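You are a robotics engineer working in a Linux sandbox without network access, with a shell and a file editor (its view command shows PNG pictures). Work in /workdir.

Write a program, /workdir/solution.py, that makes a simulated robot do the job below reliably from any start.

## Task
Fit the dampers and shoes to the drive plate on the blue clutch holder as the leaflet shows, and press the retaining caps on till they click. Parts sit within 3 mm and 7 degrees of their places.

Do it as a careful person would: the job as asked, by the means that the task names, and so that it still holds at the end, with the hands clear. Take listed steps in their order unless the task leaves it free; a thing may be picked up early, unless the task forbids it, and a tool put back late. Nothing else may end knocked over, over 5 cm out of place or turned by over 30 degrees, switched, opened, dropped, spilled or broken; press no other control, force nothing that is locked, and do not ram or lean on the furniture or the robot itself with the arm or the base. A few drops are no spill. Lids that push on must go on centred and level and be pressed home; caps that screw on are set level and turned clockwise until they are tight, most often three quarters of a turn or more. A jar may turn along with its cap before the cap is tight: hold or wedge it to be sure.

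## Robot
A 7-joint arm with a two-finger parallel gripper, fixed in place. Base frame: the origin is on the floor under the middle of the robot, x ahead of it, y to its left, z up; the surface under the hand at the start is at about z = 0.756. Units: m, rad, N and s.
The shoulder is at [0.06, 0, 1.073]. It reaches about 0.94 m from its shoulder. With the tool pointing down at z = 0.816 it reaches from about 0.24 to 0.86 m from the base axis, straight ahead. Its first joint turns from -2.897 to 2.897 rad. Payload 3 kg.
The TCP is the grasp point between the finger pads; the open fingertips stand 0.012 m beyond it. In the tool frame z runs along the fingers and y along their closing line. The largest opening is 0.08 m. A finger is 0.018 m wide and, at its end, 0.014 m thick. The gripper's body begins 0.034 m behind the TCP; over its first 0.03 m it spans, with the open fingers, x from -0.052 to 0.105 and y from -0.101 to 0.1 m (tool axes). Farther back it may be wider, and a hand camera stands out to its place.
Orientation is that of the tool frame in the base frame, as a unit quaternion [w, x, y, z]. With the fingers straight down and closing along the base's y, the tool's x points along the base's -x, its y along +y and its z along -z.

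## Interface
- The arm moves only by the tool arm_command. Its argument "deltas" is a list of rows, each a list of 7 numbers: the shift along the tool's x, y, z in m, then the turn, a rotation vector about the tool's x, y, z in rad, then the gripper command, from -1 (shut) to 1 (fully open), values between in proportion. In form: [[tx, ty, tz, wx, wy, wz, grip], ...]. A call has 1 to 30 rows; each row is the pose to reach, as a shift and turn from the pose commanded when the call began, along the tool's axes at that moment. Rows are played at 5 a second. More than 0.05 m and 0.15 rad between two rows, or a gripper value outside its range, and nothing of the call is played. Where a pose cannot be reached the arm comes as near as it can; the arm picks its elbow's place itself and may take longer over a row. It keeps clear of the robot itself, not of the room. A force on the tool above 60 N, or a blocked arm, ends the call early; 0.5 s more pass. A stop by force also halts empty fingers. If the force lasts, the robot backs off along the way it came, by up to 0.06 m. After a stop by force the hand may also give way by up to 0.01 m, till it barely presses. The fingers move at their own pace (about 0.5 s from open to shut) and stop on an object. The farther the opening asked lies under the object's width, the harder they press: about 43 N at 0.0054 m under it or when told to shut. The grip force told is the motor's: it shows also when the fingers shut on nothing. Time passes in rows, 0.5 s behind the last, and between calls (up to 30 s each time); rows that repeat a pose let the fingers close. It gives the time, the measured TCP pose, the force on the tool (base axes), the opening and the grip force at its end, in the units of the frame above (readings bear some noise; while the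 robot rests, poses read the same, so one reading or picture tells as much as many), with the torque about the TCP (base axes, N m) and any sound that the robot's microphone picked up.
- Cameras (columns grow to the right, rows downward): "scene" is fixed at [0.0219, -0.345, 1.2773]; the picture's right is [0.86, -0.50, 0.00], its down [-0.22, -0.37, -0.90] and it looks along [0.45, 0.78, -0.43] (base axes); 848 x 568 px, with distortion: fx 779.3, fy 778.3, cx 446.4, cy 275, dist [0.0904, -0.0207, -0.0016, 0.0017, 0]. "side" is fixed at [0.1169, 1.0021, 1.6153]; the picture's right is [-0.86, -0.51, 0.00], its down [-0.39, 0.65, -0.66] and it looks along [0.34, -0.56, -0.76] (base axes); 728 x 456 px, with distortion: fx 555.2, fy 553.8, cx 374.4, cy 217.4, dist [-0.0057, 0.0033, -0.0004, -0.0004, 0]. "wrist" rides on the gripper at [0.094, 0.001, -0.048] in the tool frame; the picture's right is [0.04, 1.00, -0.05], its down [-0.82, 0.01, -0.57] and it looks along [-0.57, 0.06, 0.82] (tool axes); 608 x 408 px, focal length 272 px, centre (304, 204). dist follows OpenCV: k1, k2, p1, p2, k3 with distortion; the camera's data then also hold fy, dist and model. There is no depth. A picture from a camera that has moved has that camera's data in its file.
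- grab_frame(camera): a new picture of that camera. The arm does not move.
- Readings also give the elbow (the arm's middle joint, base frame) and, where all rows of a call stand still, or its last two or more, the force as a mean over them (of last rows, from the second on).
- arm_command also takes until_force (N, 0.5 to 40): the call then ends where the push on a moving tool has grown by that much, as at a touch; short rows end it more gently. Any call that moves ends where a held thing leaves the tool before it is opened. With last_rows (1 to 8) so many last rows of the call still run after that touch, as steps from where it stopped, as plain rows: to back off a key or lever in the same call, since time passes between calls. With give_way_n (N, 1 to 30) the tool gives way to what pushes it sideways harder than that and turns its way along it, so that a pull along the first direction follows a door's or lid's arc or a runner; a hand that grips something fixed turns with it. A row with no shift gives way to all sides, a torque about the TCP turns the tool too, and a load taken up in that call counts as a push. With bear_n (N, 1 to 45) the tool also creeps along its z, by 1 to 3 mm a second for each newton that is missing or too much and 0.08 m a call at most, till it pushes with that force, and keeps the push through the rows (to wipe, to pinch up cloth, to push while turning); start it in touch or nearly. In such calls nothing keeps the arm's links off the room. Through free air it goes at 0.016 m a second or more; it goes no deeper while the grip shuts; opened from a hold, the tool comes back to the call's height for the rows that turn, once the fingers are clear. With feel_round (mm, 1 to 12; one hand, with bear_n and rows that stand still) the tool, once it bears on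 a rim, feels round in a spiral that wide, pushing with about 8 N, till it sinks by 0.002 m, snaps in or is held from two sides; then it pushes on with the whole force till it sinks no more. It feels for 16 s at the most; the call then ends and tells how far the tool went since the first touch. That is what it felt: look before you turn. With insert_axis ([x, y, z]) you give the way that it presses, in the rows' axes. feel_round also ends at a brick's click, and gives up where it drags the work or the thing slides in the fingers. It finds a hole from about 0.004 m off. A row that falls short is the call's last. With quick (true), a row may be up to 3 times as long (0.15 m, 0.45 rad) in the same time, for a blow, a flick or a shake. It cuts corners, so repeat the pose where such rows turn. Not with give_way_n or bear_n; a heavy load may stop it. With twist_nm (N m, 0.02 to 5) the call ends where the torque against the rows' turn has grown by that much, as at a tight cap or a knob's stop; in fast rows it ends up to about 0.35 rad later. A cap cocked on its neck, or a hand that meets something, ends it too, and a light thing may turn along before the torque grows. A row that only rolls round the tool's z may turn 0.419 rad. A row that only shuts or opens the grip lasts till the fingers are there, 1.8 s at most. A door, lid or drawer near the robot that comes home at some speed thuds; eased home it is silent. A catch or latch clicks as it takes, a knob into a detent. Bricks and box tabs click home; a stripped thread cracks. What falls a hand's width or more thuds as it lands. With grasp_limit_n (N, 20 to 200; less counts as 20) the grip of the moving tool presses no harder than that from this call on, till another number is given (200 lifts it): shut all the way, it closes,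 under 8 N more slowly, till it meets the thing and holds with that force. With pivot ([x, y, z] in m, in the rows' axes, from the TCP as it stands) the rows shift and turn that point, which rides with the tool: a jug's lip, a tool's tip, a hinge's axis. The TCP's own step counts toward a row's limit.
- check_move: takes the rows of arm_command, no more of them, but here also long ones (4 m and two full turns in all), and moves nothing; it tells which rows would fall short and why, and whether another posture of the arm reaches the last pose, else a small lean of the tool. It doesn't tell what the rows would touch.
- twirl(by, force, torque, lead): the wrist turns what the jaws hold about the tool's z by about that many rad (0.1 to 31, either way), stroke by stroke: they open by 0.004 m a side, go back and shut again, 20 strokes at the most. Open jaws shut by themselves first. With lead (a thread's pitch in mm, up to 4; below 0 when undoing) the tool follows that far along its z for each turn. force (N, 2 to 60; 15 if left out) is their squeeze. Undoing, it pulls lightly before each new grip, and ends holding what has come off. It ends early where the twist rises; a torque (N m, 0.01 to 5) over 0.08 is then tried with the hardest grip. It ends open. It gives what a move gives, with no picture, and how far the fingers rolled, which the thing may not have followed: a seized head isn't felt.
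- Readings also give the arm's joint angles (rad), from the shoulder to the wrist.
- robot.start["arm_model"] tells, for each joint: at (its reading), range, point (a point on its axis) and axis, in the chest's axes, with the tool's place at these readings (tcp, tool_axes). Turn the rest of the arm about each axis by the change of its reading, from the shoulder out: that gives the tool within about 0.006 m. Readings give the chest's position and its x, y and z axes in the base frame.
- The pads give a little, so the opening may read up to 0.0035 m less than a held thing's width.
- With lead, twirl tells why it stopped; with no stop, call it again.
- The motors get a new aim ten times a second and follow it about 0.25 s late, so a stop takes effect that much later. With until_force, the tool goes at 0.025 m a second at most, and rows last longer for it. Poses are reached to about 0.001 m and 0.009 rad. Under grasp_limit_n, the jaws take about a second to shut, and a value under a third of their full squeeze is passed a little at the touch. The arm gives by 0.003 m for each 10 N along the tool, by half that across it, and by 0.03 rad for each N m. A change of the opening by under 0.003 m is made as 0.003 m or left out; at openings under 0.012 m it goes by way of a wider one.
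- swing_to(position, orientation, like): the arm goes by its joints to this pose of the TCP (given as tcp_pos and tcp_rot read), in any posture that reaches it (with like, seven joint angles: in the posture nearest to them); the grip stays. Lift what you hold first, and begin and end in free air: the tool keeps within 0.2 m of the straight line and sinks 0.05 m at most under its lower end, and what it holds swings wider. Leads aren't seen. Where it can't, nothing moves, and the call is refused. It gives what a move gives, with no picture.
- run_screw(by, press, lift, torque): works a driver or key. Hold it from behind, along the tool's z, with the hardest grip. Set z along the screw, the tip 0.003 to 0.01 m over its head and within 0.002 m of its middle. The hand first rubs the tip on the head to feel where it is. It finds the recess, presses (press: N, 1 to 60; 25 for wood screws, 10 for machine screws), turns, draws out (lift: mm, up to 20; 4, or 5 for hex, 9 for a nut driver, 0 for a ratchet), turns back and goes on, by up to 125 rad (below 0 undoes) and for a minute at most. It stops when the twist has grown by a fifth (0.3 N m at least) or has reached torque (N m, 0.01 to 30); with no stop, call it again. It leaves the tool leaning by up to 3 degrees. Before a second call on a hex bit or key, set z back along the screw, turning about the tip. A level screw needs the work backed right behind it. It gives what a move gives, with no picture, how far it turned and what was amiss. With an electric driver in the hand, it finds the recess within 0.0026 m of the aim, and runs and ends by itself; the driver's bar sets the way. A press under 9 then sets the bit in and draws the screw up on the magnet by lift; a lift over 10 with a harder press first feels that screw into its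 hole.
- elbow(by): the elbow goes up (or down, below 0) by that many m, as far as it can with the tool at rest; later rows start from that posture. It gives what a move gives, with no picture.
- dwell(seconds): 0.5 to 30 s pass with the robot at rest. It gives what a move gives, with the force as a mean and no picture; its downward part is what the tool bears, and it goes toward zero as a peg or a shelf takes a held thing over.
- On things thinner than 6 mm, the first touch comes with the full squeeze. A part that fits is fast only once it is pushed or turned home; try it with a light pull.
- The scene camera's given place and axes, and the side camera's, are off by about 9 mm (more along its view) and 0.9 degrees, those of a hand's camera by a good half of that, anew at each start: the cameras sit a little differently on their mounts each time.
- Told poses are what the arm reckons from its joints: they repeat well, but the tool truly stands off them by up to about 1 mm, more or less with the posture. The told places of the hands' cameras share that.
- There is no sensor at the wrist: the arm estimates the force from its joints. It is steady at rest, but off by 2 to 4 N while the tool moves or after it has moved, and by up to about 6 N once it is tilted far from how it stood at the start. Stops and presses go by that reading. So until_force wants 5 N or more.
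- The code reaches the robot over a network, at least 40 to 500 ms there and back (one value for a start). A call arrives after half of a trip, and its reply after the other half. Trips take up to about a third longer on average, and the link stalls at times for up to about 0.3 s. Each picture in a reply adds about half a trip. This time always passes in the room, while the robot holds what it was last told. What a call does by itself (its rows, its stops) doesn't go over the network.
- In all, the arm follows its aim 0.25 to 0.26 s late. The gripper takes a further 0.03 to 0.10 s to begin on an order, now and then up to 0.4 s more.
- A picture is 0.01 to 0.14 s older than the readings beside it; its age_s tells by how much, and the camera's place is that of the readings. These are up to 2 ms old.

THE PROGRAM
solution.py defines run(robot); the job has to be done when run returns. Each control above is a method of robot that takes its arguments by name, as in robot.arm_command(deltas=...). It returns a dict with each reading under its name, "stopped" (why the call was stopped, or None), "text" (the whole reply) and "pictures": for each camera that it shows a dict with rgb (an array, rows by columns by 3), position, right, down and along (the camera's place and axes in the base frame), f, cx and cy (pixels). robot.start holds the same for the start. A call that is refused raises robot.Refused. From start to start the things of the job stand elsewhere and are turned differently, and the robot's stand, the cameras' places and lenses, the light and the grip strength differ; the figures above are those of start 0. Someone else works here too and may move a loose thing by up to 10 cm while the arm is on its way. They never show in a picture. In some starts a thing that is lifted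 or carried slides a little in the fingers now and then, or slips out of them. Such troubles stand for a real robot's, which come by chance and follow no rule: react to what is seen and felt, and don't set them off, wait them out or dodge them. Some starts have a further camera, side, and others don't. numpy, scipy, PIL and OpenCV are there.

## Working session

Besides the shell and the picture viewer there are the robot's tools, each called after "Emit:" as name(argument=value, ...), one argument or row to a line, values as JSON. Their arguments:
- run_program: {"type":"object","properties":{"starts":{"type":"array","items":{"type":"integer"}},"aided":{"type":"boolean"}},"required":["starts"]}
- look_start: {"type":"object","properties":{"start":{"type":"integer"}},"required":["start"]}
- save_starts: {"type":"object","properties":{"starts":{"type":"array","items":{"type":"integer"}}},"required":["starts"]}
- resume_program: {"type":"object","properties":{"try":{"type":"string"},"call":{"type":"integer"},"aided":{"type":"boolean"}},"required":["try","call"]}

Start 0 reads:
time_s: 0.0
tcp_pos: [0.4371, 0.1238, 1.0737]
tcp_rot: [0.0, 0.0, 1.0, 0.0]
contact_force: [0.0, 0.0, 0.0]
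wrist_torque: [0.0, 0.0, 0.0]
opening: 0.0799
grip_force: 0.1
joint angles: [0.283, -0.464, 0.033, 2.534, 0.016, 1.07, 0.304]
elbow: [-0.0062, -0.0161, 1.393]
chest position: [0.0001, -0.0, 1.0731]
chest axes: [[1.0, 0.0, 0.0], [0.0, 1.0, 0.0], [0.0, 0.0, 1.0]]
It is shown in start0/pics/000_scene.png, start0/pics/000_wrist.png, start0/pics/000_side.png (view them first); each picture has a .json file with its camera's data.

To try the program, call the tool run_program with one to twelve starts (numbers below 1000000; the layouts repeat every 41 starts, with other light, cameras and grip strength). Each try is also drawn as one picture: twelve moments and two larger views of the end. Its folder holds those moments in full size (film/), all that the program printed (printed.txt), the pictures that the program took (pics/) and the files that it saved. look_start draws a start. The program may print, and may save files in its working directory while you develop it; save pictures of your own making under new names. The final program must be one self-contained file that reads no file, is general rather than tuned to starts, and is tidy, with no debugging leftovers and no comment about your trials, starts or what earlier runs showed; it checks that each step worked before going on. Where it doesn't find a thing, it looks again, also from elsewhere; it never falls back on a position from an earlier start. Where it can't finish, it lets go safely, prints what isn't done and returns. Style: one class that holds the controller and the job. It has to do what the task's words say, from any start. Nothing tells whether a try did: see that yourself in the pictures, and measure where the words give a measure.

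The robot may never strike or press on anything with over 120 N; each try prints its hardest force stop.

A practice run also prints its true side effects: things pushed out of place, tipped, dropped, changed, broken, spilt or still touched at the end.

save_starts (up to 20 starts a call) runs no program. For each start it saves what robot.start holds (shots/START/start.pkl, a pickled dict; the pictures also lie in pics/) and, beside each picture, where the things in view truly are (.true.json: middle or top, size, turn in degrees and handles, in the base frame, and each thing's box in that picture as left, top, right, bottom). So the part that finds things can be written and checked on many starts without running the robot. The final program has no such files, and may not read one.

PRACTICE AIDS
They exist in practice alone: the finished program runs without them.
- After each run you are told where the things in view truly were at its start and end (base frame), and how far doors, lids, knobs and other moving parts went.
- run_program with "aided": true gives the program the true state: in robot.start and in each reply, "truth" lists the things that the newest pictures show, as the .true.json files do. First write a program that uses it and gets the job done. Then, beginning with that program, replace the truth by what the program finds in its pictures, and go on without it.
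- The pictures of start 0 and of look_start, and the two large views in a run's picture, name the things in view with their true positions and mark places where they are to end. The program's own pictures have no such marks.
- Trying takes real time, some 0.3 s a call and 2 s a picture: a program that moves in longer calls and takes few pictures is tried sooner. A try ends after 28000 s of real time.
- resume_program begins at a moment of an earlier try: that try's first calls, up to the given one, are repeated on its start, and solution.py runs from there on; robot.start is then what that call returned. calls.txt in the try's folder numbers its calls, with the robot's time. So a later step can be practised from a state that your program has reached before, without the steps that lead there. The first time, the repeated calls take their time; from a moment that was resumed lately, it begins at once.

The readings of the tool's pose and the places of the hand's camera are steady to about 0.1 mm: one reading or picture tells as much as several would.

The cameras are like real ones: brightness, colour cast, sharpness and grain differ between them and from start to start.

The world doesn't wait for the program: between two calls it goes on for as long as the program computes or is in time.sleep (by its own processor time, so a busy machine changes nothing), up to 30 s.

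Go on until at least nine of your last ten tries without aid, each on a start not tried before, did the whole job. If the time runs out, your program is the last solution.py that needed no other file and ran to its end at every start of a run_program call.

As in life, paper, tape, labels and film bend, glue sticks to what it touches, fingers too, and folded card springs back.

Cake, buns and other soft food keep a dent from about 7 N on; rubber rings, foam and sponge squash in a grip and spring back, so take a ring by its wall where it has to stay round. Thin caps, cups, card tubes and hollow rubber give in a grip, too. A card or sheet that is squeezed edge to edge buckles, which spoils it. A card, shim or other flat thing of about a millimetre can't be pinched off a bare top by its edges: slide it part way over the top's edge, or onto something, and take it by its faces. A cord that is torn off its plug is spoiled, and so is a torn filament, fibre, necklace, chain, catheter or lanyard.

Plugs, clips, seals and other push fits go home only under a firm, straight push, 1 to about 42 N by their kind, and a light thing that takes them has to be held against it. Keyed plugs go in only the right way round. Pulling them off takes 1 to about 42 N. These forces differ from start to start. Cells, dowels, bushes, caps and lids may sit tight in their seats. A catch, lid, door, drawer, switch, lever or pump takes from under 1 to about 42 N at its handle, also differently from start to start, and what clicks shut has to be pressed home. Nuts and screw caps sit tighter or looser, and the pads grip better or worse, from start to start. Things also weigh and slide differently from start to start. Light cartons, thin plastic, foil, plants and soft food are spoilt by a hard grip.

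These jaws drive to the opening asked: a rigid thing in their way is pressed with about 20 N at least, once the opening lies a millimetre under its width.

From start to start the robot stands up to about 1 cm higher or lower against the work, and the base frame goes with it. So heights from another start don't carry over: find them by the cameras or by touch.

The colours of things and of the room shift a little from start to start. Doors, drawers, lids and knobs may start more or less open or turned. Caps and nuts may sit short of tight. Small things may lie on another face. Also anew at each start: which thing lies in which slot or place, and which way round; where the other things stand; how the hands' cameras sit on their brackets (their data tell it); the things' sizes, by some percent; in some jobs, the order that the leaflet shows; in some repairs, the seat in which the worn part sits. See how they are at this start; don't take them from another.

```bash
cd /workdir; ls -laR . | head -50; cat start0/pics/*.json; nproc; free -g; python3 -c "import cv2, scipy, numpy; print(cv2.__version__, scipy.__version__, numpy.__version__)"
```

```text
.:
total 16
drwxr-xr-x  4 agent agent 4096 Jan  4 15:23 .
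drwxr-xr-x 22 root  root  4096 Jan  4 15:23 ..
drwxr-xr-x  2 agent agent 4096 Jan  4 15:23 pics
drwxr-xr-x  3 agent agent 4096 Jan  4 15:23 start0

./pics:
total 8
drwxr-xr-x 2 agent agent 4096 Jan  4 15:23 .
drwxr-xr-x 4 agent agent 4096 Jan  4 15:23 ..

./start0:
total 12
drwxr-xr-x 3 agent agent 4096 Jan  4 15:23 .
drwxr-xr-x 4 agent agent 4096 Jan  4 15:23 ..
drwxr-xr-x 2 agent agent 4096 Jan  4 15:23 pics

./start0/pics:
total 1576
drwxr-xr-x 2 agent agent   4096 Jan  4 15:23 .
drwxr-xr-x 3 agent agent   4096 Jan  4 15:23 ..
-rw-r--r-- 1 agent agent    275 Jan  1  1970 000_scene.json
-rw-r--r-- 1 agent agent 660428 Jan  1  1970 000_scene.png
-rw-r--r-- 1 agent agent    278 Jan  1  1970 000_side.json
-rw-r--r-- 1 agent agent 549012 Jan  1  1970 000_side.png
-rw-r--r-- 1 agent agent    197 Jan  1  1970 000_wrist.json
-rw-r--r-- 1 agent agent 375149 Jan  1  1970 000_wrist.png
{"position": [0.0219, -0.345, 1.2773], "right": [0.864, -0.5035, 0.0], "down": [-0.2168, -0.372, -0.9025], "along": [0.4544, 0.7798, -0.4306], "f": 779.3, "cx": 446.4, "cy": 275.0, "fy": 778.3, "dist": [0.0904, -0.0207, -0.0016, 0.0017, 0], "model": "radial", "age_s": 0.054}{"position": [0.1169, 1.0021, 1.6153], "right": [-0.8588, -0.5122, 0.0], "down": [-0.3868, 0.6486, -0.6555], "along": [0.3358, -0.563, -0.7552], "f": 555.2, "cx": 374.4, "cy": 217.4, "fy": 553.8, "dist": [-0.0057, 0.0033, -0.0004, -0.0004, 0], "model": "radial", "age_s": 0.029}{"position": [0.3439, 0.1247, 1.1213], "right": [-0.0432, 0.9981, 0.0457], "down": [0.8199, 0.0093, 0.5725], "along": [0.571, 0.0622, -0.8186], "f": 271.6, "cx": 304.0, "cy": 204.0, "age_s": 0.027}2
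               total        used        free      shared  buff/cache   available
Mem:               3           0           3           0           0           3
Swap:              0           0           0
4.12.0 1.16.1 2.3.5
```

View /workdir/start0/pics/000_scene.png

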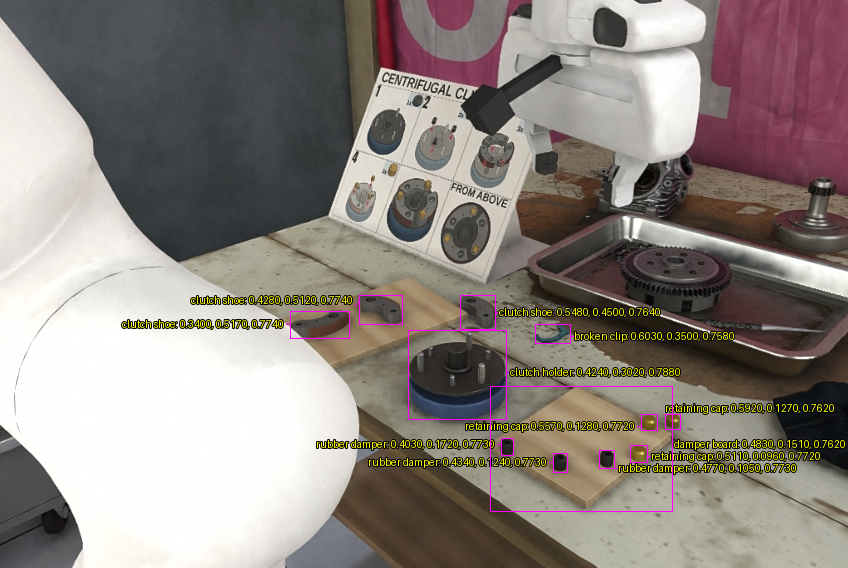

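View /workdir/start0/pics/000_wrist.png

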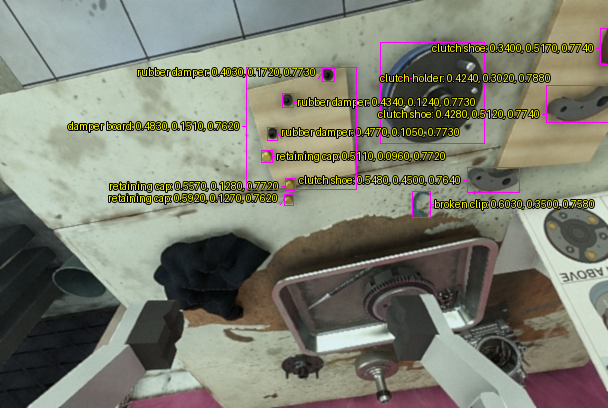

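View /workdir/start0/pics/000_side.png

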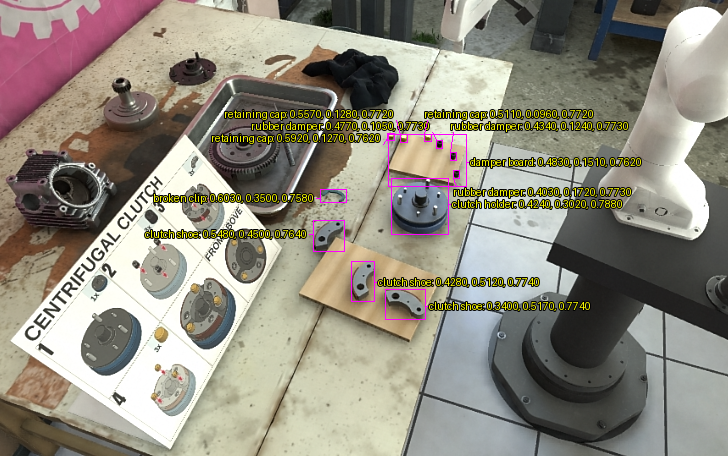

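Emit:
save_starts(
  starts=[0,1,2,3,4,5,6,7,8,9,10,11,12,13,14,15,16,17,18,19],
)

```text
shots/0: start.pkl, pics/000_scene.true.json, pics/000_wrist.true.json, pics/000_side.true.json
shots/1: start.pkl, pics/000_scene.true.json, pics/000_wrist.true.json, pics/000_side.true.json
shots/2: start.pkl, pics/000_scene.true.json, pics/000_wrist.true.json, pics/000_side.true.json
shots/3: start.pkl, pics/000_scene.true.json, pics/000_wrist.true.json, pics/000_side.true.json
shots/4: start.pkl, pics/000_scene.true.json, pics/000_wrist.true.json, pics/000_side.true.json
shots/5: start.pkl, pics/000_scene.true.json, pics/000_wrist.true.json, pics/000_side.true.json
shots/6: start.pkl, pics/000_scene.true.json, pics/000_wrist.true.json, pics/000_side.true.json
shots/7: start.pkl, pics/000_scene.true.json, pics/000_wrist.true.json, pics/000_side.true.json
shots/8: start.pkl, pics/000_scene.true.json, pics/000_wrist.true.json, pics/000_side.true.json
shots/9: start.pkl, pics/000_scene.true.json, pics/000_wrist.true.json, pics/000_side.true.json
shots/10: start.pkl, pics/000_scene.true.json, pics/000_wrist.true.json, pics/000_side.true.json
shots/11: start.pkl, pics/000_scene.true.json, pics/000_wrist.true.json, pics/000_side.true.json
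shots/12: start.pkl, pics/000_scene.true.json, pics/000_wrist.true.json, pics/000_side.true.json
shots/13: start.pkl, pics/000_scene.true.json, pics/000_wrist.true.json, pics/000_side.true.json
shots/14: start.pkl, pics/000_scene.true.json, pics/000_wrist.true.json, pics/000_side.true.json
shots/15: start.pkl, pics/000_scene.true.json, pics/000_wrist.true.json, pics/000_side.true.json
shots/16: start.pkl, pics/000_scene.true.json, pics/000_wrist.true.json, pics/000_side.true.json
shots/17: start.pkl, pics/000_scene.true.json, pics/000_wrist.true.json, pics/000_side.true.json
shots/18: start.pkl, pics/000_scene.true.json, pics/000_wrist.true.json, pics/000_side.true.json
shots/19: start.pkl, pics/000_scene.true.json, pics/000_wrist.true.json, pics/000_side.true.json
```

```bash
cd /workdir; ls shots/0 shots/0/pics; cat shots/0/pics/000_scene.true.json; echo; python3 -c "
import pickle
d=pickle.load(open('shots/0/start.pkl','rb'))
for k,v in d.items():
    if k!='pictures': print(k,v)
for k,v in d['pictures'].items(): print(k,{a:(b if a!='rgb' else b.shape) for a,b in v.items()})
"
```

```text
shots/0:
pics
start.pkl

shots/0/pics:
000_scene.json
000_scene.png
000_scene.true.json
000_side.json
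000_side.png
000_side.true.json
000_wrist.json
000_wrist.png
000_wrist.true.json
{"time_s": 0.0, "things": [{"name": "clutch holder", "centre": [0.424, 0.302, 0.788], "size": [0.114, 0.114, 0.063], "yaw": -172.0, "tilt": 0, "foot_top_z": [0.756, 0.819], "box": [408, 330, 506, 419]}, {"name": "rubber damper", "centre": [0.434, 0.124, 0.773], "size": [0.013, 0.013, 0.013], "yaw": 129.0, "tilt": 0, "foot_top_z": [0.767, 0.78], "box": [553, 453, 567, 472]}, {"name": "clutch shoe", "centre": [0.34, 0.517, 0.774], "size": [0.057, 0.065, 0.015], "yaw": -133.0, "tilt": 0, "foot_top_z": [0.767, 0.781], "box": [290, 311, 349, 338]}, {"name": "rubber damper", "centre": [0.403, 0.172, 0.773], "size": [0.013, 0.013, 0.013], "yaw": -38.0, "tilt": 0, "foot_top_z": [0.767, 0.78], "box": [501, 438, 513, 455]}, {"name": "clutch shoe", "centre": [0.428, 0.512, 0.774], "size": [0.057, 0.065, 0.015], "yaw": -25.0, "tilt": 0, "foot_top_z": [0.767, 0.781], "box": [359, 295, 402, 324]}, {"name": "rubber damper", "centre": [0.477, 0.105, 0.773], "size": [0.013, 0.013, 0.013], "yaw": 145.0, "tilt": 0, "foot_top_z": [0.767, 0.78], "box": [599, 450, 614, 468]}, {"name": "clutch shoe", "centre": [0.548, 0.45, 0.764], "size": [0.057, 0.065, 0.015], "yaw": -46.0, "tilt": 0, "foot_top_z": [0.756, 0.771], "box": [460, 295, 495, 329]}, {"name": "retaining cap", "centre": [0.511, 0.096, 0.772], "size": [0.015, 0.015, 0.011], "yaw": 33.0, "tilt": 0, "foot_top_z": [0.767, 0.778], "box": [630, 445, 647, 462]}, {"name": "retaining cap", "centre": [0.557, 0.128, 0.772], "size": [0.015, 0.015, 0.011], "yaw": -115.0, "tilt": 0, "foot_top_z": [0.767, 0.778], "box": [641, 414, 657, 430]}, {"name": "retaining cap", "centre": [0.592, 0.127, 0.762], "size": [0.015, 0.015, 0.011], "yaw": -138.0, "tilt": 0, "foot_top_z":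 [0.756, 0.767], "box": [665, 414, 680, 429]}, {"name": "damper board", "centre": [0.483, 0.151, 0.762], "size": [0.125, 0.148, 0.011], "yaw": -77.0, "tilt": 0, "foot_top_z": [0.756, 0.767], "box": [490, 386, 672, 511]}, {"name": "broken clip", "centre": [0.603, 0.35, 0.758], "size": [0.03, 0.052, 0.004], "yaw": -93.0, "tilt": 180, "foot_top_z": [0.756, 0.76], "box": [535, 324, 570, 343]}]}
stopped None
text time_s: 0.0
tcp_pos: [0.4371, 0.1238, 1.0737]
tcp_rot: [0.0, 0.0, 1.0, 0.0]
contact_force: [0.0, 0.0, 0.0]
wrist_torque: [0.0, 0.0, 0.0]
opening: 0.0799
grip_force: 0.1
joint angles: [0.283, -0.464, 0.033, 2.534, 0.016, 1.07, 0.304]
elbow: [-0.0062, -0.0161, 1.393]
chest position: [0.0001, -0.0, 1.0731]
chest axes: [[1.0, 0.0, 0.0], [0.0, 1.0, 0.0], [0.0, 0.0, 1.0]]
time_s 0.0
tcp_pos [0.4371, 0.1238, 1.0737]
tcp_rot [0.0, 0.0, 1.0, 0.0]
contact_force [0.0, 0.0, 0.0]
wrist_torque [0.0, 0.0, 0.0]
opening 0.0799
grip_force 0.1
joint angles [0.283, -0.464, 0.033, 2.534, 0.016, 1.07, 0.304]
elbow [-0.0062, -0.0161, 1.393]
chest position [0.0001, -0.0, 1.0731]
chest axes [[1.0, 0.0, 0.0], [0.0, 1.0, 0.0], [0.0, 0.0, 1.0]]
arm_model {'at': [0.28239, -0.46356, 0.03246, 2.53457, 0.01641, 1.07058, 0.30334], 'range': [[-2.86234, 2.86234], [-1.72788, 1.72788], [-2.86234, 2.86234], [0.10472, 3.03687], [-2.86234, 2.86234], [-0.57596, 3.12414], [-3.64774, 2.07694]], 'point': [[0.06, 0.0, 0.0], [0.06, 0.0, 0.0], [-0.0757, -0.0394, 0.2827], [-0.0056, -0.0163, 0.3195], [0.3533, 0.0976, 0.2077], [0.3533, 0.0976, 0.2077], [0.4372, 0.1239, 0.1007]], 'axis': [[0.0, 0.0, 1.0], [-0.2787, 0.9604, 0.0], [-0.4294, -0.1246, 0.8945], [-0.3064, 0.9518, -0.0145], [0.8373, 0.2622, -0.4797], [-0.2989, 0.9543, -0.0001], [-0.0001, -0.0001, -1.0]], 'slides': [False, False, False, False, False, False,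 False], 'tcp': [0.4372, 0.1238, 0.0007], 'tool_axes': [[-1.0, -0.0002, 0.0001], [-0.0002, 1.0, -0.0001], [-0.0001, -0.0001, -1.0]]}
scene {'position': array([ 0.0219, -0.345 ,  1.2773]), 'right': array([ 0.864 , -0.5035,  0.    ]), 'down': array([-0.2168, -0.372 , -0.9025]), 'along': array([ 0.4544,  0.7798, -0.4306]), 'f': 779.3, 'cx': 446.4, 'cy': 275.0, 'fy': 778.3, 'dist': array([ 0.0904, -0.0207, -0.0016,  0.0017,  0.    ]), 'model': 'radial', 'age_s': 0.054, 'rgb': (568, 848, 3)}
wrist {'position': array([0.3439, 0.1247, 1.1213]), 'right': array([-0.0432,  0.9981,  0.0457]), 'down': array([0.8199, 0.0093, 0.5725]), 'along': array([ 0.571 ,  0.0622, -0.8186]), 'f': 271.6, 'cx': 304.0, 'cy': 204.0, 'age_s': 0.027, 'rgb': (408, 608, 3)}
side {'position': array([0.1169, 1.0021, 1.6153]), 'right': array([-0.8588, -0.5122,  0.    ]), 'down': array([-0.3868,  0.6486, -0.6555]), 'along': array([ 0.3358, -0.563 , -0.7552]), 'f': 555.2, 'cx': 374.4, 'cy': 217.4, 'fy': 553.8, 'dist': array([-0.0057,  0.0033, -0.0004, -0.0004,  0.    ]), 'model': 'radial', 'age_s': 0.029, 'rgb': (456, 728, 3)}
```

Emit:
save_starts(
  starts=[20,21,22,23,24,25,26,27,28,29,30,31,32,33,34,35,36,37,38,39],
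)

```text
shots/20: start.pkl, pics/000_scene.true.json, pics/000_wrist.true.json, pics/000_side.true.json
shots/21: start.pkl, pics/000_scene.true.json, pics/000_wrist.true.json, pics/000_side.true.json
shots/22: start.pkl, pics/000_scene.true.json, pics/000_wrist.true.json, pics/000_side.true.json
shots/23: start.pkl, pics/000_scene.true.json, pics/000_wrist.true.json, pics/000_side.true.json
shots/24: start.pkl, pics/000_scene.true.json, pics/000_wrist.true.json, pics/000_side.true.json
shots/25: start.pkl, pics/000_scene.true.json, pics/000_wrist.true.json, pics/000_side.true.json
shots/26: start.pkl, pics/000_scene.true.json, pics/000_wrist.true.json, pics/000_side.true.json
shots/27: start.pkl, pics/000_scene.true.json, pics/000_wrist.true.json, pics/000_side.true.json
shots/28: start.pkl, pics/000_scene.true.json, pics/000_wrist.true.json, pics/000_side.true.json
shots/29: start.pkl, pics/000_scene.true.json, pics/000_wrist.true.json, pics/000_side.true.json
shots/30: start.pkl, pics/000_scene.true.json, pics/000_wrist.true.json, pics/000_side.true.json
shots/31: start.pkl, pics/000_scene.true.json, pics/000_wrist.true.json, pics/000_side.true.json
shots/32: start.pkl, pics/000_scene.true.json, pics/000_wrist.true.json, pics/000_side.true.json
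shots/33: start.pkl, pics/000_scene.true.json, pics/000_wrist.true.json, pics/000_side.true.json
shots/34: start.pkl, pics/000_scene.true.json, pics/000_wrist.true.json, pics/000_side.true.json
shots/35: start.pkl, pics/000_scene.true.json, pics/000_wrist.true.json, pics/000_side.true.json
shots/36: start.pkl, pics/000_scene.true.json, pics/000_wrist.true.json, pics/000_side.true.json
shots/37: start.pkl, pics/000_scene.true.json, pics/000_wrist.true.json, pics/000_side.true.json
shots/38: start.pkl, pics/000_scene.true.json, pics/000_wrist.true.json, pics/000_side.true.json
shots/39: start.pkl, pics/000_scene.true.json, pics/000_wrist.true.json, pics/000_side.true.json
```

Emit:
save_starts(
  starts=[40,41,42],
)

```text
shots/40: start.pkl, pics/000_scene.true.json, pics/000_wrist.true.json, pics/000_side.true.json
shots/41: start.pkl, pics/000_scene.true.json, pics/000_wrist.true.json, pics/000_side.true.json
shots/42: start.pkl, pics/000_scene.true.json, pics/000_wrist.true.json, pics/000_side.true.json
```

```bash
cd /workdir; mkdir -p dev; cat > dev/summ.py <<'E'
import pickle,json,glob,numpy as np
for s in range(43):
    d=pickle.load(open(f'shots/{s}/start.pkl','rb'))
    th={}
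    for f in glob.glob(f'shots/{s}/pics/*.true.json'):
        for t in json.load(open(f))['things']:
            th[(t['name'],tuple(t['centre']))]=t
    w=d['pictures']['wrist']
    print('==',s,d['tcp_pos'],d['tcp_rot'],list(d['pictures']),w['rgb'].shape,w['f'],w.get('dist'),np.round(w['position']-d['tcp_pos'],4),w['along'])
    names={}
    for (n,c),t in th.items(): names.setdefault(n,[]).append(t)
    for n in sorted(names):
        print('   ',n,names[n][0]['size'],' | '.join(f"{t['centre']} y{t['yaw']:.0f} t{t['tilt']}" for t in names[n]))
E
python3 dev/summ.py | head -170
```

```text
== 0 [0.4371, 0.1238, 1.0737] [0.0, 0.0, 1.0, 0.0] ['scene', 'wrist', 'side'] (408, 608, 3) 271.6 None [-0.0932  0.0009  0.0476] [ 0.571   0.0622 -0.8186]
    broken clip [0.03, 0.052, 0.004] [0.603, 0.35, 0.758] y-93 t180
    clutch holder [0.114, 0.114, 0.063] [0.424, 0.302, 0.788] y-172 t0
    clutch shoe [0.057, 0.065, 0.015] [0.34, 0.517, 0.774] y-133 t0 | [0.428, 0.512, 0.774] y-25 t0 | [0.548, 0.45, 0.764] y-46 t0
    damper board [0.125, 0.148, 0.011] [0.483, 0.151, 0.762] y-77 t0
    retaining cap [0.015, 0.015, 0.011] [0.511, 0.096, 0.772] y33 t0 | [0.557, 0.128, 0.772] y-115 t0 | [0.592, 0.127, 0.762] y-138 t0
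    rubber damper [0.013, 0.013, 0.013] [0.434, 0.124, 0.773] y129 t0 | [0.403, 0.172, 0.773] y-38 t0 | [0.477, 0.105, 0.773] y145 t0
== 1 [0.2146, 0.5081, 1.0391] [0.0, 0.0, 1.0, 0.0] ['scene', 'wrist', 'side'] (408, 608, 3) 263.1 None [-0.0872 -0.0018  0.0432] [ 0.5196  0.0506 -0.8529]
    broken clip [0.029, 0.05, 0.003] [0.49, 0.703, 0.768] y-48 t0
    clutch holder [0.116, 0.116, 0.064] [0.337, 0.614, 0.798] y-153 t0
    clutch shoe [0.058, 0.066, 0.015] [0.133, 0.694, 0.785] y-16 t0 | [0.215, 0.743, 0.785] y164 t0 | [0.256, 0.768, 0.785] y-19 t0
    damper board [0.122, 0.161, 0.01] [0.437, 0.514, 0.771] y-35 t0
    retaining cap [0.015, 0.015, 0.011] [0.354, 0.489, 0.782] y127 t0 | [0.469, 0.478, 0.782] y-112 t0 | [0.389, 0.458, 0.782] y-95 t0
    rubber damper [0.013, 0.013, 0.013] [0.502, 0.398, 0.773] y-83 t0 | [0.524, 0.484, 0.773] y94 t0 | [0.275, 0.559, 0.773] y-179 t0
    shoe board [0.146, 0.219, 0.011] [0.215, 0.728, 0.772] y-46 t0
== 2 [0.3629, 0.0954, 1.0971] [0.001, 0.001, 1.0, -0.001] ['scene', 'wrist', 'side'] (408, 608, 3) 231.0 None [-0.0863  0.0035  0.048 ] [ 0.5789  0.0094 -0.8154]
    clutch holder [0.126, 0.126, 0.069] [0.367, 0.501, 0.799] y128 t0
    clutch shoe [0.062, 0.072, 0.016] [0.239, 0.606, 0.783] y78 t0 | [0.312, 0.68, 0.783] y129 t0 | [0.316, 0.773, 0.783] y-168 t0
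    retaining cap [0.016, 0.016, 0.012] [0.456, 0.386, 0.78] y-143 t0 | [0.545, 0.514, 0.78] y-68 t0 | [0.49, 0.505, 0.77] y146 t0
    rubber damper [0.014, 0.014, 0.014] [0.523, 0.461, 0.781] y-19 t0 | [0.526, 0.528, 0.771] y69 t0 | [0.561, 0.413, 0.781] y-21 t0
== 3 [0.3713, 0.3125, 1.0431] [0.0, 0.0, 1.0, 0.0] ['scene', 'wrist', 'side'] (408, 608, 3) 253.7 None [-0.0892  0.0016  0.0469] [ 0.5636 -0.0406 -0.825 ]
    broken clip [0.027, 0.047, 0.004] [0.629, 0.542, 0.762] y-64 t0
    clutch holder [0.113, 0.113, 0.062] [0.482, 0.499, 0.791] y-42 t0
    clutch shoe [0.056, 0.064, 0.015] [0.334, 0.595, 0.778] y36 t0 | [0.374, 0.661, 0.778] y90 t0 | [0.422, 0.719, 0.778] y-160 t0
    damper board [0.115, 0.164, 0.011] [0.54, 0.359, 0.765] y-68 t0
    retaining cap [0.015, 0.015, 0.011] [0.56, 0.415, 0.776] y-117 t0 | [0.56, 0.327, 0.776] y19 t0 | [0.605, 0.344, 0.776] y-63 t0
    rubber damper [0.013, 0.013, 0.013] [0.648, 0.332, 0.766] y37 t0 | [0.473, 0.333, 0.777] y-67 t0 | [0.584, 0.431, 0.777] y-174 t0
== 4 [0.2328, 0.3383, 1.0601] [0.0, -0.001, 1.0, 0.0] ['scene', 'wrist', 'side'] (408, 608, 3) 218.5 None [-0.0851  0.0013  0.0421] [ 0.5766 -0.0266 -0.8166]
    broken clip [0.029, 0.051, 0.004] [0.472, 0.511, 0.756] y-11 t0
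    clutch holder [0.122, 0.122, 0.067] [0.246, 0.446, 0.788] y179 t0
    clutch shoe [0.061, 0.07, 0.016] [0.219, 0.708, 0.773] y133 t0 | [0.14, 0.626, 0.773] y-62 t0 | [0.231, 0.64, 0.773] y41 t0
    damper board [0.116, 0.148, 0.01] [0.369, 0.293, 0.76] y-49 t0
    retaining cap [0.016, 0.016, 0.012] [0.282, 0.337, 0.76] y11 t0 | [0.335, 0.264, 0.77] y-72 t0 | [0.389, 0.35, 0.77] y40 t0
    rubber damper [0.014, 0.014, 0.014] [0.418, 0.395, 0.761] y85 t0 | [0.37, 0.222, 0.771] y-101 t0 | [0.391, 0.272, 0.771] y179 t0
    shoe board [0.131, 0.207, 0.011] [0.141, 0.65, 0.76] y-59 t0
== 5 [0.3745, 0.4163, 1.0613] [0.0, -0.001, 1.0, -0.001] ['scene', 'wrist', 'side'] (408, 608, 3) 234.0 None [-0.0877 -0.0032  0.0448] [ 0.6216 -0.0256 -0.7829]
    broken clip [0.029, 0.051, 0.003] [0.319, 0.737, 0.762] y-138 t180
    clutch holder [0.122, 0.122, 0.067] [0.247, 0.524, 0.794] y-162 t0
    clutch shoe [0.061, 0.07, 0.016] [0.096, 0.488, 0.778] y-156 t0 | [0.027, 0.676, 0.778] y-44 t0 | [0.128, 0.689, 0.775] y-19 t17
    damper board [0.113, 0.15, 0.01] [0.453, 0.597, 0.765] y-7 t0
    retaining cap [0.016, 0.016, 0.012] [0.442, 0.554, 0.776] y140 t0 | [0.469, 0.573, 0.776] y-136 t0 | [0.443, 0.664, 0.776] y-131 t0
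    rubber damper [0.014, 0.014, 0.014] [0.489, 0.57, 0.777] y-165 t0 | [0.43, 0.631, 0.777] y109 t0 | [0.365, 0.529, 0.767] y36 t0
== 6 [-0.0368, 0.3738, 1.0959] [-0.001, 0.002, 1.0, -0.001] ['scene', 'wrist', 'side'] (408, 608, 3) 223.8 None [-0.0878 -0.0056  0.0479] [ 0.5749 -0.0423 -0.817 ]
    clutch holder [0.113, 0.113, 0.062] [0.328, 0.4, 0.794] y106 t0
    clutch shoe [0.056, 0.064, 0.015] [0.155, 0.496, 0.78] y-71 t0 | [0.252, 0.55, 0.78] y-46 t0 | [0.262, 0.677, 0.776] y132 t12
    retaining cap [0.015, 0.015, 0.011] [0.477, 0.385, 0.778] y-169 t0 | [0.544, 0.367, 0.778] y40 t0 | [0.419, 0.317, 0.778] y87 t0
    rubber damper [0.013, 0.013, 0.013] [0.459, 0.36, 0.779] y-51 t0 | [0.458, 0.218, 0.769] y-112 t0 | [0.446, 0.321, 0.779] y11 t0
== 7 [0.468, 0.176, 1.0355] [0.0, 0.0, 1.0, 0.0] ['scene', 'wrist', 'side'] (408, 608, 3) 245.2 None [-0.0938  0.0022  0.0473] [ 0.5938  0.0162 -0.8045]
    broken clip [0.028, 0.049, 0.003] [0.693, 0.434, 0.771] y-78 t0
    clutch holder [0.118, 0.118, 0.065] [0.49, 0.369, 0.802] y-165 t0
    clutch shoe [0.058, 0.067, 0.015] [0.398, 0.579, 0.788] y7 t0 | [0.528, 0.594, 0.788] y136 t0 | [0.458, 0.489, 0.788] y-31 t0
    damper board [0.124, 0.167, 0.011] [0.567, 0.215, 0.775] y-80 t0
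    retaining cap [0.015, 0.015, 0.011] [0.501, 0.191, 0.785] y-78 t0 | [0.501, 0.146, 0.785] y-51 t0 | [0.644, 0.234, 0.785] y140 t0
    rubber damper [0.013, 0.013, 0.013] [0.613, 0.26, 0.786] y84 t0 | [0.615, 0.196, 0.786] y-97 t0 | [0.561, 0.251, 0.786] y-28 t0
== 8 [0.4267, 0.2346, 1.0256] [0.0, 0.0, 1.0, 0.0] ['scene', 'wrist', 'side'] (408, 608, 3) 251.9 None [-0.0885 -0.0066  0.0467] [ 0.5482 -0.0494 -0.8349]
    broken clip [0.028, 0.049, 0.003] [0.641, -0.028, 0.77] y-101 t0
    clutch holder [0.12, 0.12, 0.066] [0.485, 0.019, 0.801] y-85 t0
    clutch shoe [0.059, 0.068, 0.015] [0.482, 0.225, 0.786] y47 t0 | [0.537, 0.174, 0.786] y80 t0 | [0.636, 0.147, 0.786] y-79 t0
    retaining cap [0.015, 0.015, 0.011] [0.521, -0.101, 0.774] y2 t0 | [0.465, -0.172, 0.785] y-5 t0 | [0.421, -0.067, 0.774] y-108 t0
    rubber damper [0.013, 0.013, 0.013] [0.404, -0.173, 0.786] y139 t0 | [0.416, -0.189, 0.786] y61 t0 | [0.579, -0.154, 0.775] y168 t0
    shoe board [0.147, 0.231, 0.01] [0.558, 0.175, 0.773] y-113 t0
== 9 [-0.0126, 0.42, 1.0934] [-0.001, 0.001, 1.0, 0.0] ['scene', 'wrist', 'side'] (408, 608, 3) 227.0 None [-0.0857  0.0051  0.0435] [ 0.5067 -0.0268 -0.8617]
    clutch holder [0.11, 0.11, 0.061] [0.56, 0.509, 0.782] y-159 t0
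    clutch shoe [0.055, 0.063, 0.014] [0.353, 0.497, 0.769] y153 t0 | [0.391, 0.623, 0.769] y122 t0 | [0.486, 0.728, 0.758] y-157 t0
    retaining cap [0.014, 0.014, 0.01] [0.555, 0.347, 0.766] y-124 t0 | [0.671, 0.384, 0.757] y167 t180 | [0.59, 0.255, 0.766] y162 t0
    rubber damper [0.012, 0.012, 0.012] [0.54, 0.257, 0.767] y125 t0 | [0.642, 0.334, 0.767] y17 t0 | [0.632, 0.418, 0.757] y-118 t0
== 10 [0.3564, 0.3993, 1.0597] [0.001, 0.0, 1.0, 0.0] ['scene', 'wrist', 'side'] (408, 608, 3) 236.8 None [-0.0925  0.0047  0.0439] [ 0.5176  0.0658 -0.8531]
    broken clip [0.028, 0.049, 0.004] [0.461, 0.659, 0.768] y-99 t0
    clutch holder [0.115, 0.115, 0.064] [0.32, 0.566, 0.798] y154 t0
    clutch shoe [0.057, 0.066, 0.015] [0.16, 0.695, 0.784] y-146 t0 | [0.224, 0.723, 0.784] y-176 t0 | [0.284, 0.79, 0.784] y176 t0
    damper board [0.118, 0.159, 0.01] [0.463, 0.427, 0.771] y-41 t0
    retaining cap [0.015, 0.015, 0.011] [0.526, 0.445, 0.782] y45 t0 | [0.47, 0.361, 0.782] y83 t0 | [0.439, 0.531, 0.772] y-98 t0
    rubber damper [0.013, 0.013, 0.013] [0.436, 0.416, 0.783] y68 t0 | [0.469, 0.499, 0.783] y124 t0 | [0.342, 0.435, 0.773] y51 t0
== 11 [0.1722, 0.3423, 1.0386] [0.0, 0.0, 1.0, 0.0] ['scene', 'wrist', 'side'] (408, 608, 3) 228.1 None [-0.0871  0.0001  0.0434] [ 0.5235  0.0164 -0.8518]
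    broken clip [0.027, 0.048, 0.003] [0.34, 0.641, 0.77] y21 t0
    clutch holder [0.111, 0.111, 0.061] [0.275, 0.517, 0.799] y-100 t0
    clutch shoe [0.055, 0.063, 0.014] [0.106, 0.477, 0.782] y171 t15 | [0.182, 0.611, 0.785] y40 t0 | [0.135, 0.694, 0.785] y-70 t0
    damper board [0.126, 0.164, 0.01] [0.366, 0.389, 0.773] y-36 t0
    retaining cap [0.014, 0.014, 0.011] [0.408, 0.432, 0.784] y-158 t0 | [0.378, 0.462, 0.784] y18 t0 | [0.343, 0.414, 0.784] y10 t0
    rubber damper [0.012, 0.012, 0.012] [0.447, 0.4, 0.785] y4 t0 | [0.386, 0.349, 0.785] y-77 t0 | [0.379, 0.403, 0.785] y-36 t0
    shoe board [0.142, 0.228, 0.01] [0.146, 0.598, 0.773] y-25 t0
== 12 [0.0648, 0.5472, 1.0686] [-0.001, 0.0, 1.0, 0.001] ['scene', 'wrist', 'side'] (408, 608, 3) 258.6 None [-0.0856 -0.0039  0.0446] [ 0.5967 -0.0251 -0.8021]
    clutch holder [0.11, 0.11, 0.061] [0.273, 0.622, 0.783] y143 t0
    clutch shoe [0.055, 0.063, 0.014] [0.137, 0.652, 0.77] y-105 t0 | [0.054, 0.704, 0.77] y-144 t0 | [0.081, 0.841, 0.77] y12 t0
    retaining cap [0.014, 0.014, 0.01] [0.433, 0.502, 0.768] y-55 t0 | [0.418, 0.556, 0.768] y-145 t0 | [0.423, 0.627, 0.768] y-64 t0
    rubber damper [0.012, 0.012, 0.012] [0.408, 0.515, 0.769] y-60 t0 | [0.303, 0.49, 0.759] y-40 t0 | [0.356, 0.495, 0.769] y-114 t0
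    shoe board [0.143, 0.229, 0.011] [0.12, 0.774, 0.758] y-23 t0
== 13 [0.4435, 0.2261, 1.0173] [0.0, 0.0, 1.0, 0.0] ['scene', 'wrist', 'side'] (408, 608, 3) 236.6 None [-0.091  -0.0037  0.0476] [ 0.6184  0.0645 -0.7833]
    clutch holder [0.122, 0.122, 0.067] [0.338, 0.602, 0.797] y-47 t0
    clutch shoe [0.06, 0.069, 0.016] [0.174, 0.776, 0.782] y-109 t0 | [0.272, 0.818, 0.782] y-5 t0 | [0.237, 0.7, 0.782] y-90 t0
    damper board [0.117, 0.155, 0.009] [0.519, 0.479, 0.768] y-44 t0
    retaining cap [0.016, 0.016, 0.012] [0.401, 0.521, 0.769] y-62 t0 | [0.523, 0.53, 0.779] y-65 t0 | [0.484, 0.454, 0.779] y23 t0
    rubber damper [0.014, 0.014, 0.014] [0.529, 0.461, 0.78] y4 t0 | [0.597, 0.493, 0.78] y1 t0 | [0.514, 0.592, 0.771] y-94 t0
== 14 [0.0421, 0.3868, 1.0543] [0.001, 0.001, 1.0, 0.001] ['scene', 'wrist', 'side'] (408, 608, 3) 228.0 None [-0.0904 -0.005   0.0439] [ 0.5497 -0.0554 -0.8336]
    clutch holder [0.125, 0.125, 0.069] [0.35, 0.621, 0.803] y112 t0
    clutch shoe [0.062, 0.071, 0.016] [0.189, 0.787, 0.786] y-64 t0 | [0.254, 0.72, 0.786] y-78 t0 | [0.335, 0.796, 0.786] y-11 t0
    retaining cap [0.016, 0.016, 0.012] [0.506, 0.492, 0.784] y27 t0 | [0.456, 0.417, 0.784] y-133 t0 | [0.481, 0.453, 0.784] y148 t0
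    rubber damper [0.014, 0.014, 0.014] [0.492, 0.525, 0.785] y-79 t0 | [0.431, 0.474, 0.785] y-3 t0 | [0.572, 0.486, 0.785] y-176 t0
== 15 [0.1544, 0.4513, 1.0505] [0.0, 0.0, 1.0, 0.0] ['scene', 'wrist', 'side'] (408, 608, 3) 227.5 None [-0.0889 -0.0052  0.0449] [ 0.4933 -0.0043 -0.8699]
    clutch holder [0.122, 0.122, 0.067] [0.35, 0.376, 0.788] y-9 t0
    clutch shoe [0.06, 0.069, 0.016] [0.209, 0.49, 0.772] y146 t0 | [0.165, 0.564, 0.772] y55 t0 | [0.339, 0.554, 0.772] y145 t0
    retaining cap [0.016, 0.016, 0.012] [0.537, 0.257, 0.77] y162 t0 | [0.391, 0.261, 0.77] y-155 t0 | [0.483, 0.262, 0.77] y-49 t0
    rubber damper [0.014, 0.014, 0.014] [0.521, 0.265, 0.771] y122 t0 | [0.514, 0.319, 0.771] y126 t0 | [0.508, 0.235, 0.771] y137 t0
    shoe board [0.13, 0.229, 0.01] [0.265, 0.57, 0.759] y-62 t0
== 16 [0.354, 0.4331, 1.0358] [0.0, 0.0, 1.0, 0.0] ['scene', 'wrist', 'side'] (408, 608, 3) 248.6 None [-0.0937 -0.0058  0.0463] [ 0.5854  0.0188 -0.8105]
    broken clip [0.031, 0.054, 0.003] [0.476, 0.534, 0.76] y-72 t0
    clutch holder [0.107, 0.107, 0.059] [0.333, 0.486, 0.788] y-11 t0
    clutch shoe [0.053, 0.061, 0.014] [0.11, 0.575, 0.775] y59 t0 | [0.176, 0.656, 0.775] y-80 t0 | [0.242, 0.666, 0.775] y140 t0
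    damper board [0.111, 0.163, 0.01] [0.43, 0.329, 0.764] y-33 t0
    hand file [0.217, 0.013, 0.005] [0.623, 0.587, 0.763] y-14 t0
    retaining cap [0.014, 0.014, 0.01] [0.466, 0.385, 0.774] y163 t0 | [0.406, 0.437, 0.764] y-118 t0 | [0.491, 0.328, 0.774] y-140 t0
    ring gear [0.155, 0.155, 0.017] [0.584, 0.686, 0.793] y-1 t0
    rubber damper [0.012, 0.012, 0.012] [0.435, 0.28, 0.775] y80 t0 | [0.303, 0.349, 0.765] y162 t0 | [0.446, 0.334, 0.775] y-128 t0
    shoe board [0.138, 0.234, 0.009] [0.17, 0.652, 0.763] y-44 t0
    snap ring [0.12, 0.12, 0.002] [0.584, 0.686, 0.803] y-1 t0
== 17 [-0.0167, 0.4788, 1.1046] [0.0, 0.0, 1.0, 0.0] ['scene', 'wrist', 'side'] (408, 608, 3) 220.9 None [-0.0863  0.003   0.048 ] [ 0.5888  0.0161 -0.8081]
    clutch holder [0.119, 0.119, 0.066] [0.314, 0.409, 0.792] y-55 t0
    clutch shoe [0.059, 0.068, 0.015] [0.148, 0.466, 0.776] y-55 t0 | [0.089, 0.564, 0.776] y-23 t0 | [0.064, 0.507, 0.776] y-139 t0
    retaining cap [0.015, 0.015, 0.011] [0.481, 0.339, 0.775] y-118 t0 | [0.35, 0.273, 0.775] y-137 t0 | [0.39, 0.237, 0.775] y41 t0
    rubber damper [0.013, 0.013, 0.013] [0.418, 0.4, 0.776] y-135 t0 | [0.438, 0.377, 0.776] y11 t0 | [0.425, 0.259, 0.776] y58 t0
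    shoe board [0.137, 0.205, 0.009] [0.155, 0.553, 0.763] y-37 t0
== 18 [0.4023, 0.2664, 1.0983] [0.0, 0.001, 1.0, -0.001] ['scene', 'wrist', 'side'] (408, 608, 3) 250.7 None [-0.0817  0.0018  0.0426] [ 0.5931  0.0389 -0.8043]
    broken clip [0.028, 0.05, 0.004] [0.485, 0.51, 0.761] y-8 t180
    clutch holder [0.11, 0.11, 0.061] [0.351, 0.509, 0.79] y-38 t0
    clutch shoe [0.055, 0.063, 0.014] [0.138, 0.544, 0.776] y91 t0 | [0.214, 0.607, 0.776] y83 t0 | [0.25, 0.714, 0.776] y-92 t0
    damper board [0.13, 0.164, 0.01] [0.486, 0.304, 0.764] y-11 t0
    retaining cap [0.014, 0.014, 0.01] [0.409, 0.383, 0.765] y-18 t0 | [0.433, 0.288, 0.774] y-144 t0 | [0.533, 0.345, 0.774] y-94 t0
    rubber damper [0.012, 0.012, 0.012] [0.476, 0.32, 0.775] y48 t0 | [0.453, 0.36, 0.775] y15 t0 | [0.445, 0.256, 0.775] y129 t0
== 19 [-0.1031, 0.4741, 1.1066] [0.0, 0.0, 1.0, 0.0] ['scene', 'wrist', 'side'] (408, 608, 3) 233.6 None [-0.0921  0.0004  0.044 ] [ 0.5016  0.0385 -0.8643]
    clutch holder [0.114, 0.114, 0.063] [0.293, 0.469, 0.796] y176 t0
    clutch shoe [0.056, 0.065, 0.015] [0.124, 0.623, 0.782] y-97 t0 | [0.206, 0.653, 0.782] y17 t0 | [0.348, 0.639, 0.772] y27 t0
    retaining cap [0.015, 0.015, 0.011] [0.418, 0.283, 0.779] y30 t0 | [0.509, 0.312, 0.77] y-48 t0 | [0.454, 0.422, 0.779] y-91 t0
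    rubber damper [0.013, 0.013, 0.013] [0.478, 0.294, 0.771] y43 t90 | [0.434, 0.356, 0.78] y-1 t0 | [0.314, 0.326, 0.771] y47 t0
== 20 [0.2375, 0.413, 1.0139] [0.0, -0.001, 1.0, -0.001] ['scene', 'wrist', 'side'] (408, 608, 3) 229.4 None [-0.0895 -0.0041  0.0431] [ 0.5251  0.0096 -0.851 ]
    broken clip [0.028, 0.05, 0.004] [0.429, 0.598, 0.753] y173 t180
    clutch holder [0.115, 0.115, 0.063] [0.33, 0.495, 0.783] y-131 t0
    clutch shoe [0.057, 0.065, 0.015] [0.064, 0.548, 0.769] y167 t0 | [0.163, 0.521, 0.769] y-116 t0 | [0.15, 0.712, 0.769] y43 t0
    damper board [0.124, 0.158, 0.01] [0.403, 0.378, 0.757] y-45 t0
    retaining cap [0.015, 0.015, 0.011] [0.393, 0.407, 0.767] y-72 t0 | [0.336, 0.385, 0.767] y-93 t0 | [0.326, 0.321, 0.759] y-42 t90
    rubber damper [0.013, 0.013, 0.013] [0.424, 0.37, 0.768] y-51 t0 | [0.487, 0.428, 0.758] y-72 t0 | [0.356, 0.356, 0.768] y-115 t0
    shoe board [0.146, 0.232, 0.01] [0.154, 0.612, 0.757] y-40 t0
== 21 [0.4333, 0.2698, 1.0761] [0.0, 0.001, 1.0, 0.0] ['scene', 'wrist', 'side'] (408, 608, 3) 255.0 None [-0.0933  0.0041  0.0419] [ 0.4958 -0.0049 -0.8685]
    broken clip [0.029, 0.051, 0.004] [0.546, 0.548, 0.766] y-56 t0
    clutch holder [0.122, 0.122, 0.067] [0.457, 0.5, 0.798] y-92 t0
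    clutch shoe [0.06, 0.069, 0.016] [0.215, 0.556, 0.781] y-160 t18 | [0.142, 0.638, 0.779] y-137 t12 | [0.313, 0.732, 0.783] y141 t0
    damper board [0.114, 0.151, 0.01] [0.461, 0.341, 0.77] y-56 t0Traceback (most recent call last):
  File "/workdir/dev/summ.py", line 13, in <module>
    print('   ',n,names[n][0]['size'],' | '.join(f"{t['centre']} y{t['yaw']:.0f} t{t['tilt']}" for t in names[n]))
                  ~~~~~~~~~~~^^^^^^^^
KeyError: 'size'
```

```bash
cd /workdir; python3 -c "
import cv2,numpy as np
ims=[cv2.resize(cv2.imread(f'shots/{s}/pics/000_scene.png'),(560,375),interpolation=cv2.INTER_AREA) for s in range(1,13)]
cv2.imwrite('dev/m.png',np.vstack([np.hstack(ims[i*3:i*3+3]) for i in range(4)]))
"
```

```text
(no output)
```

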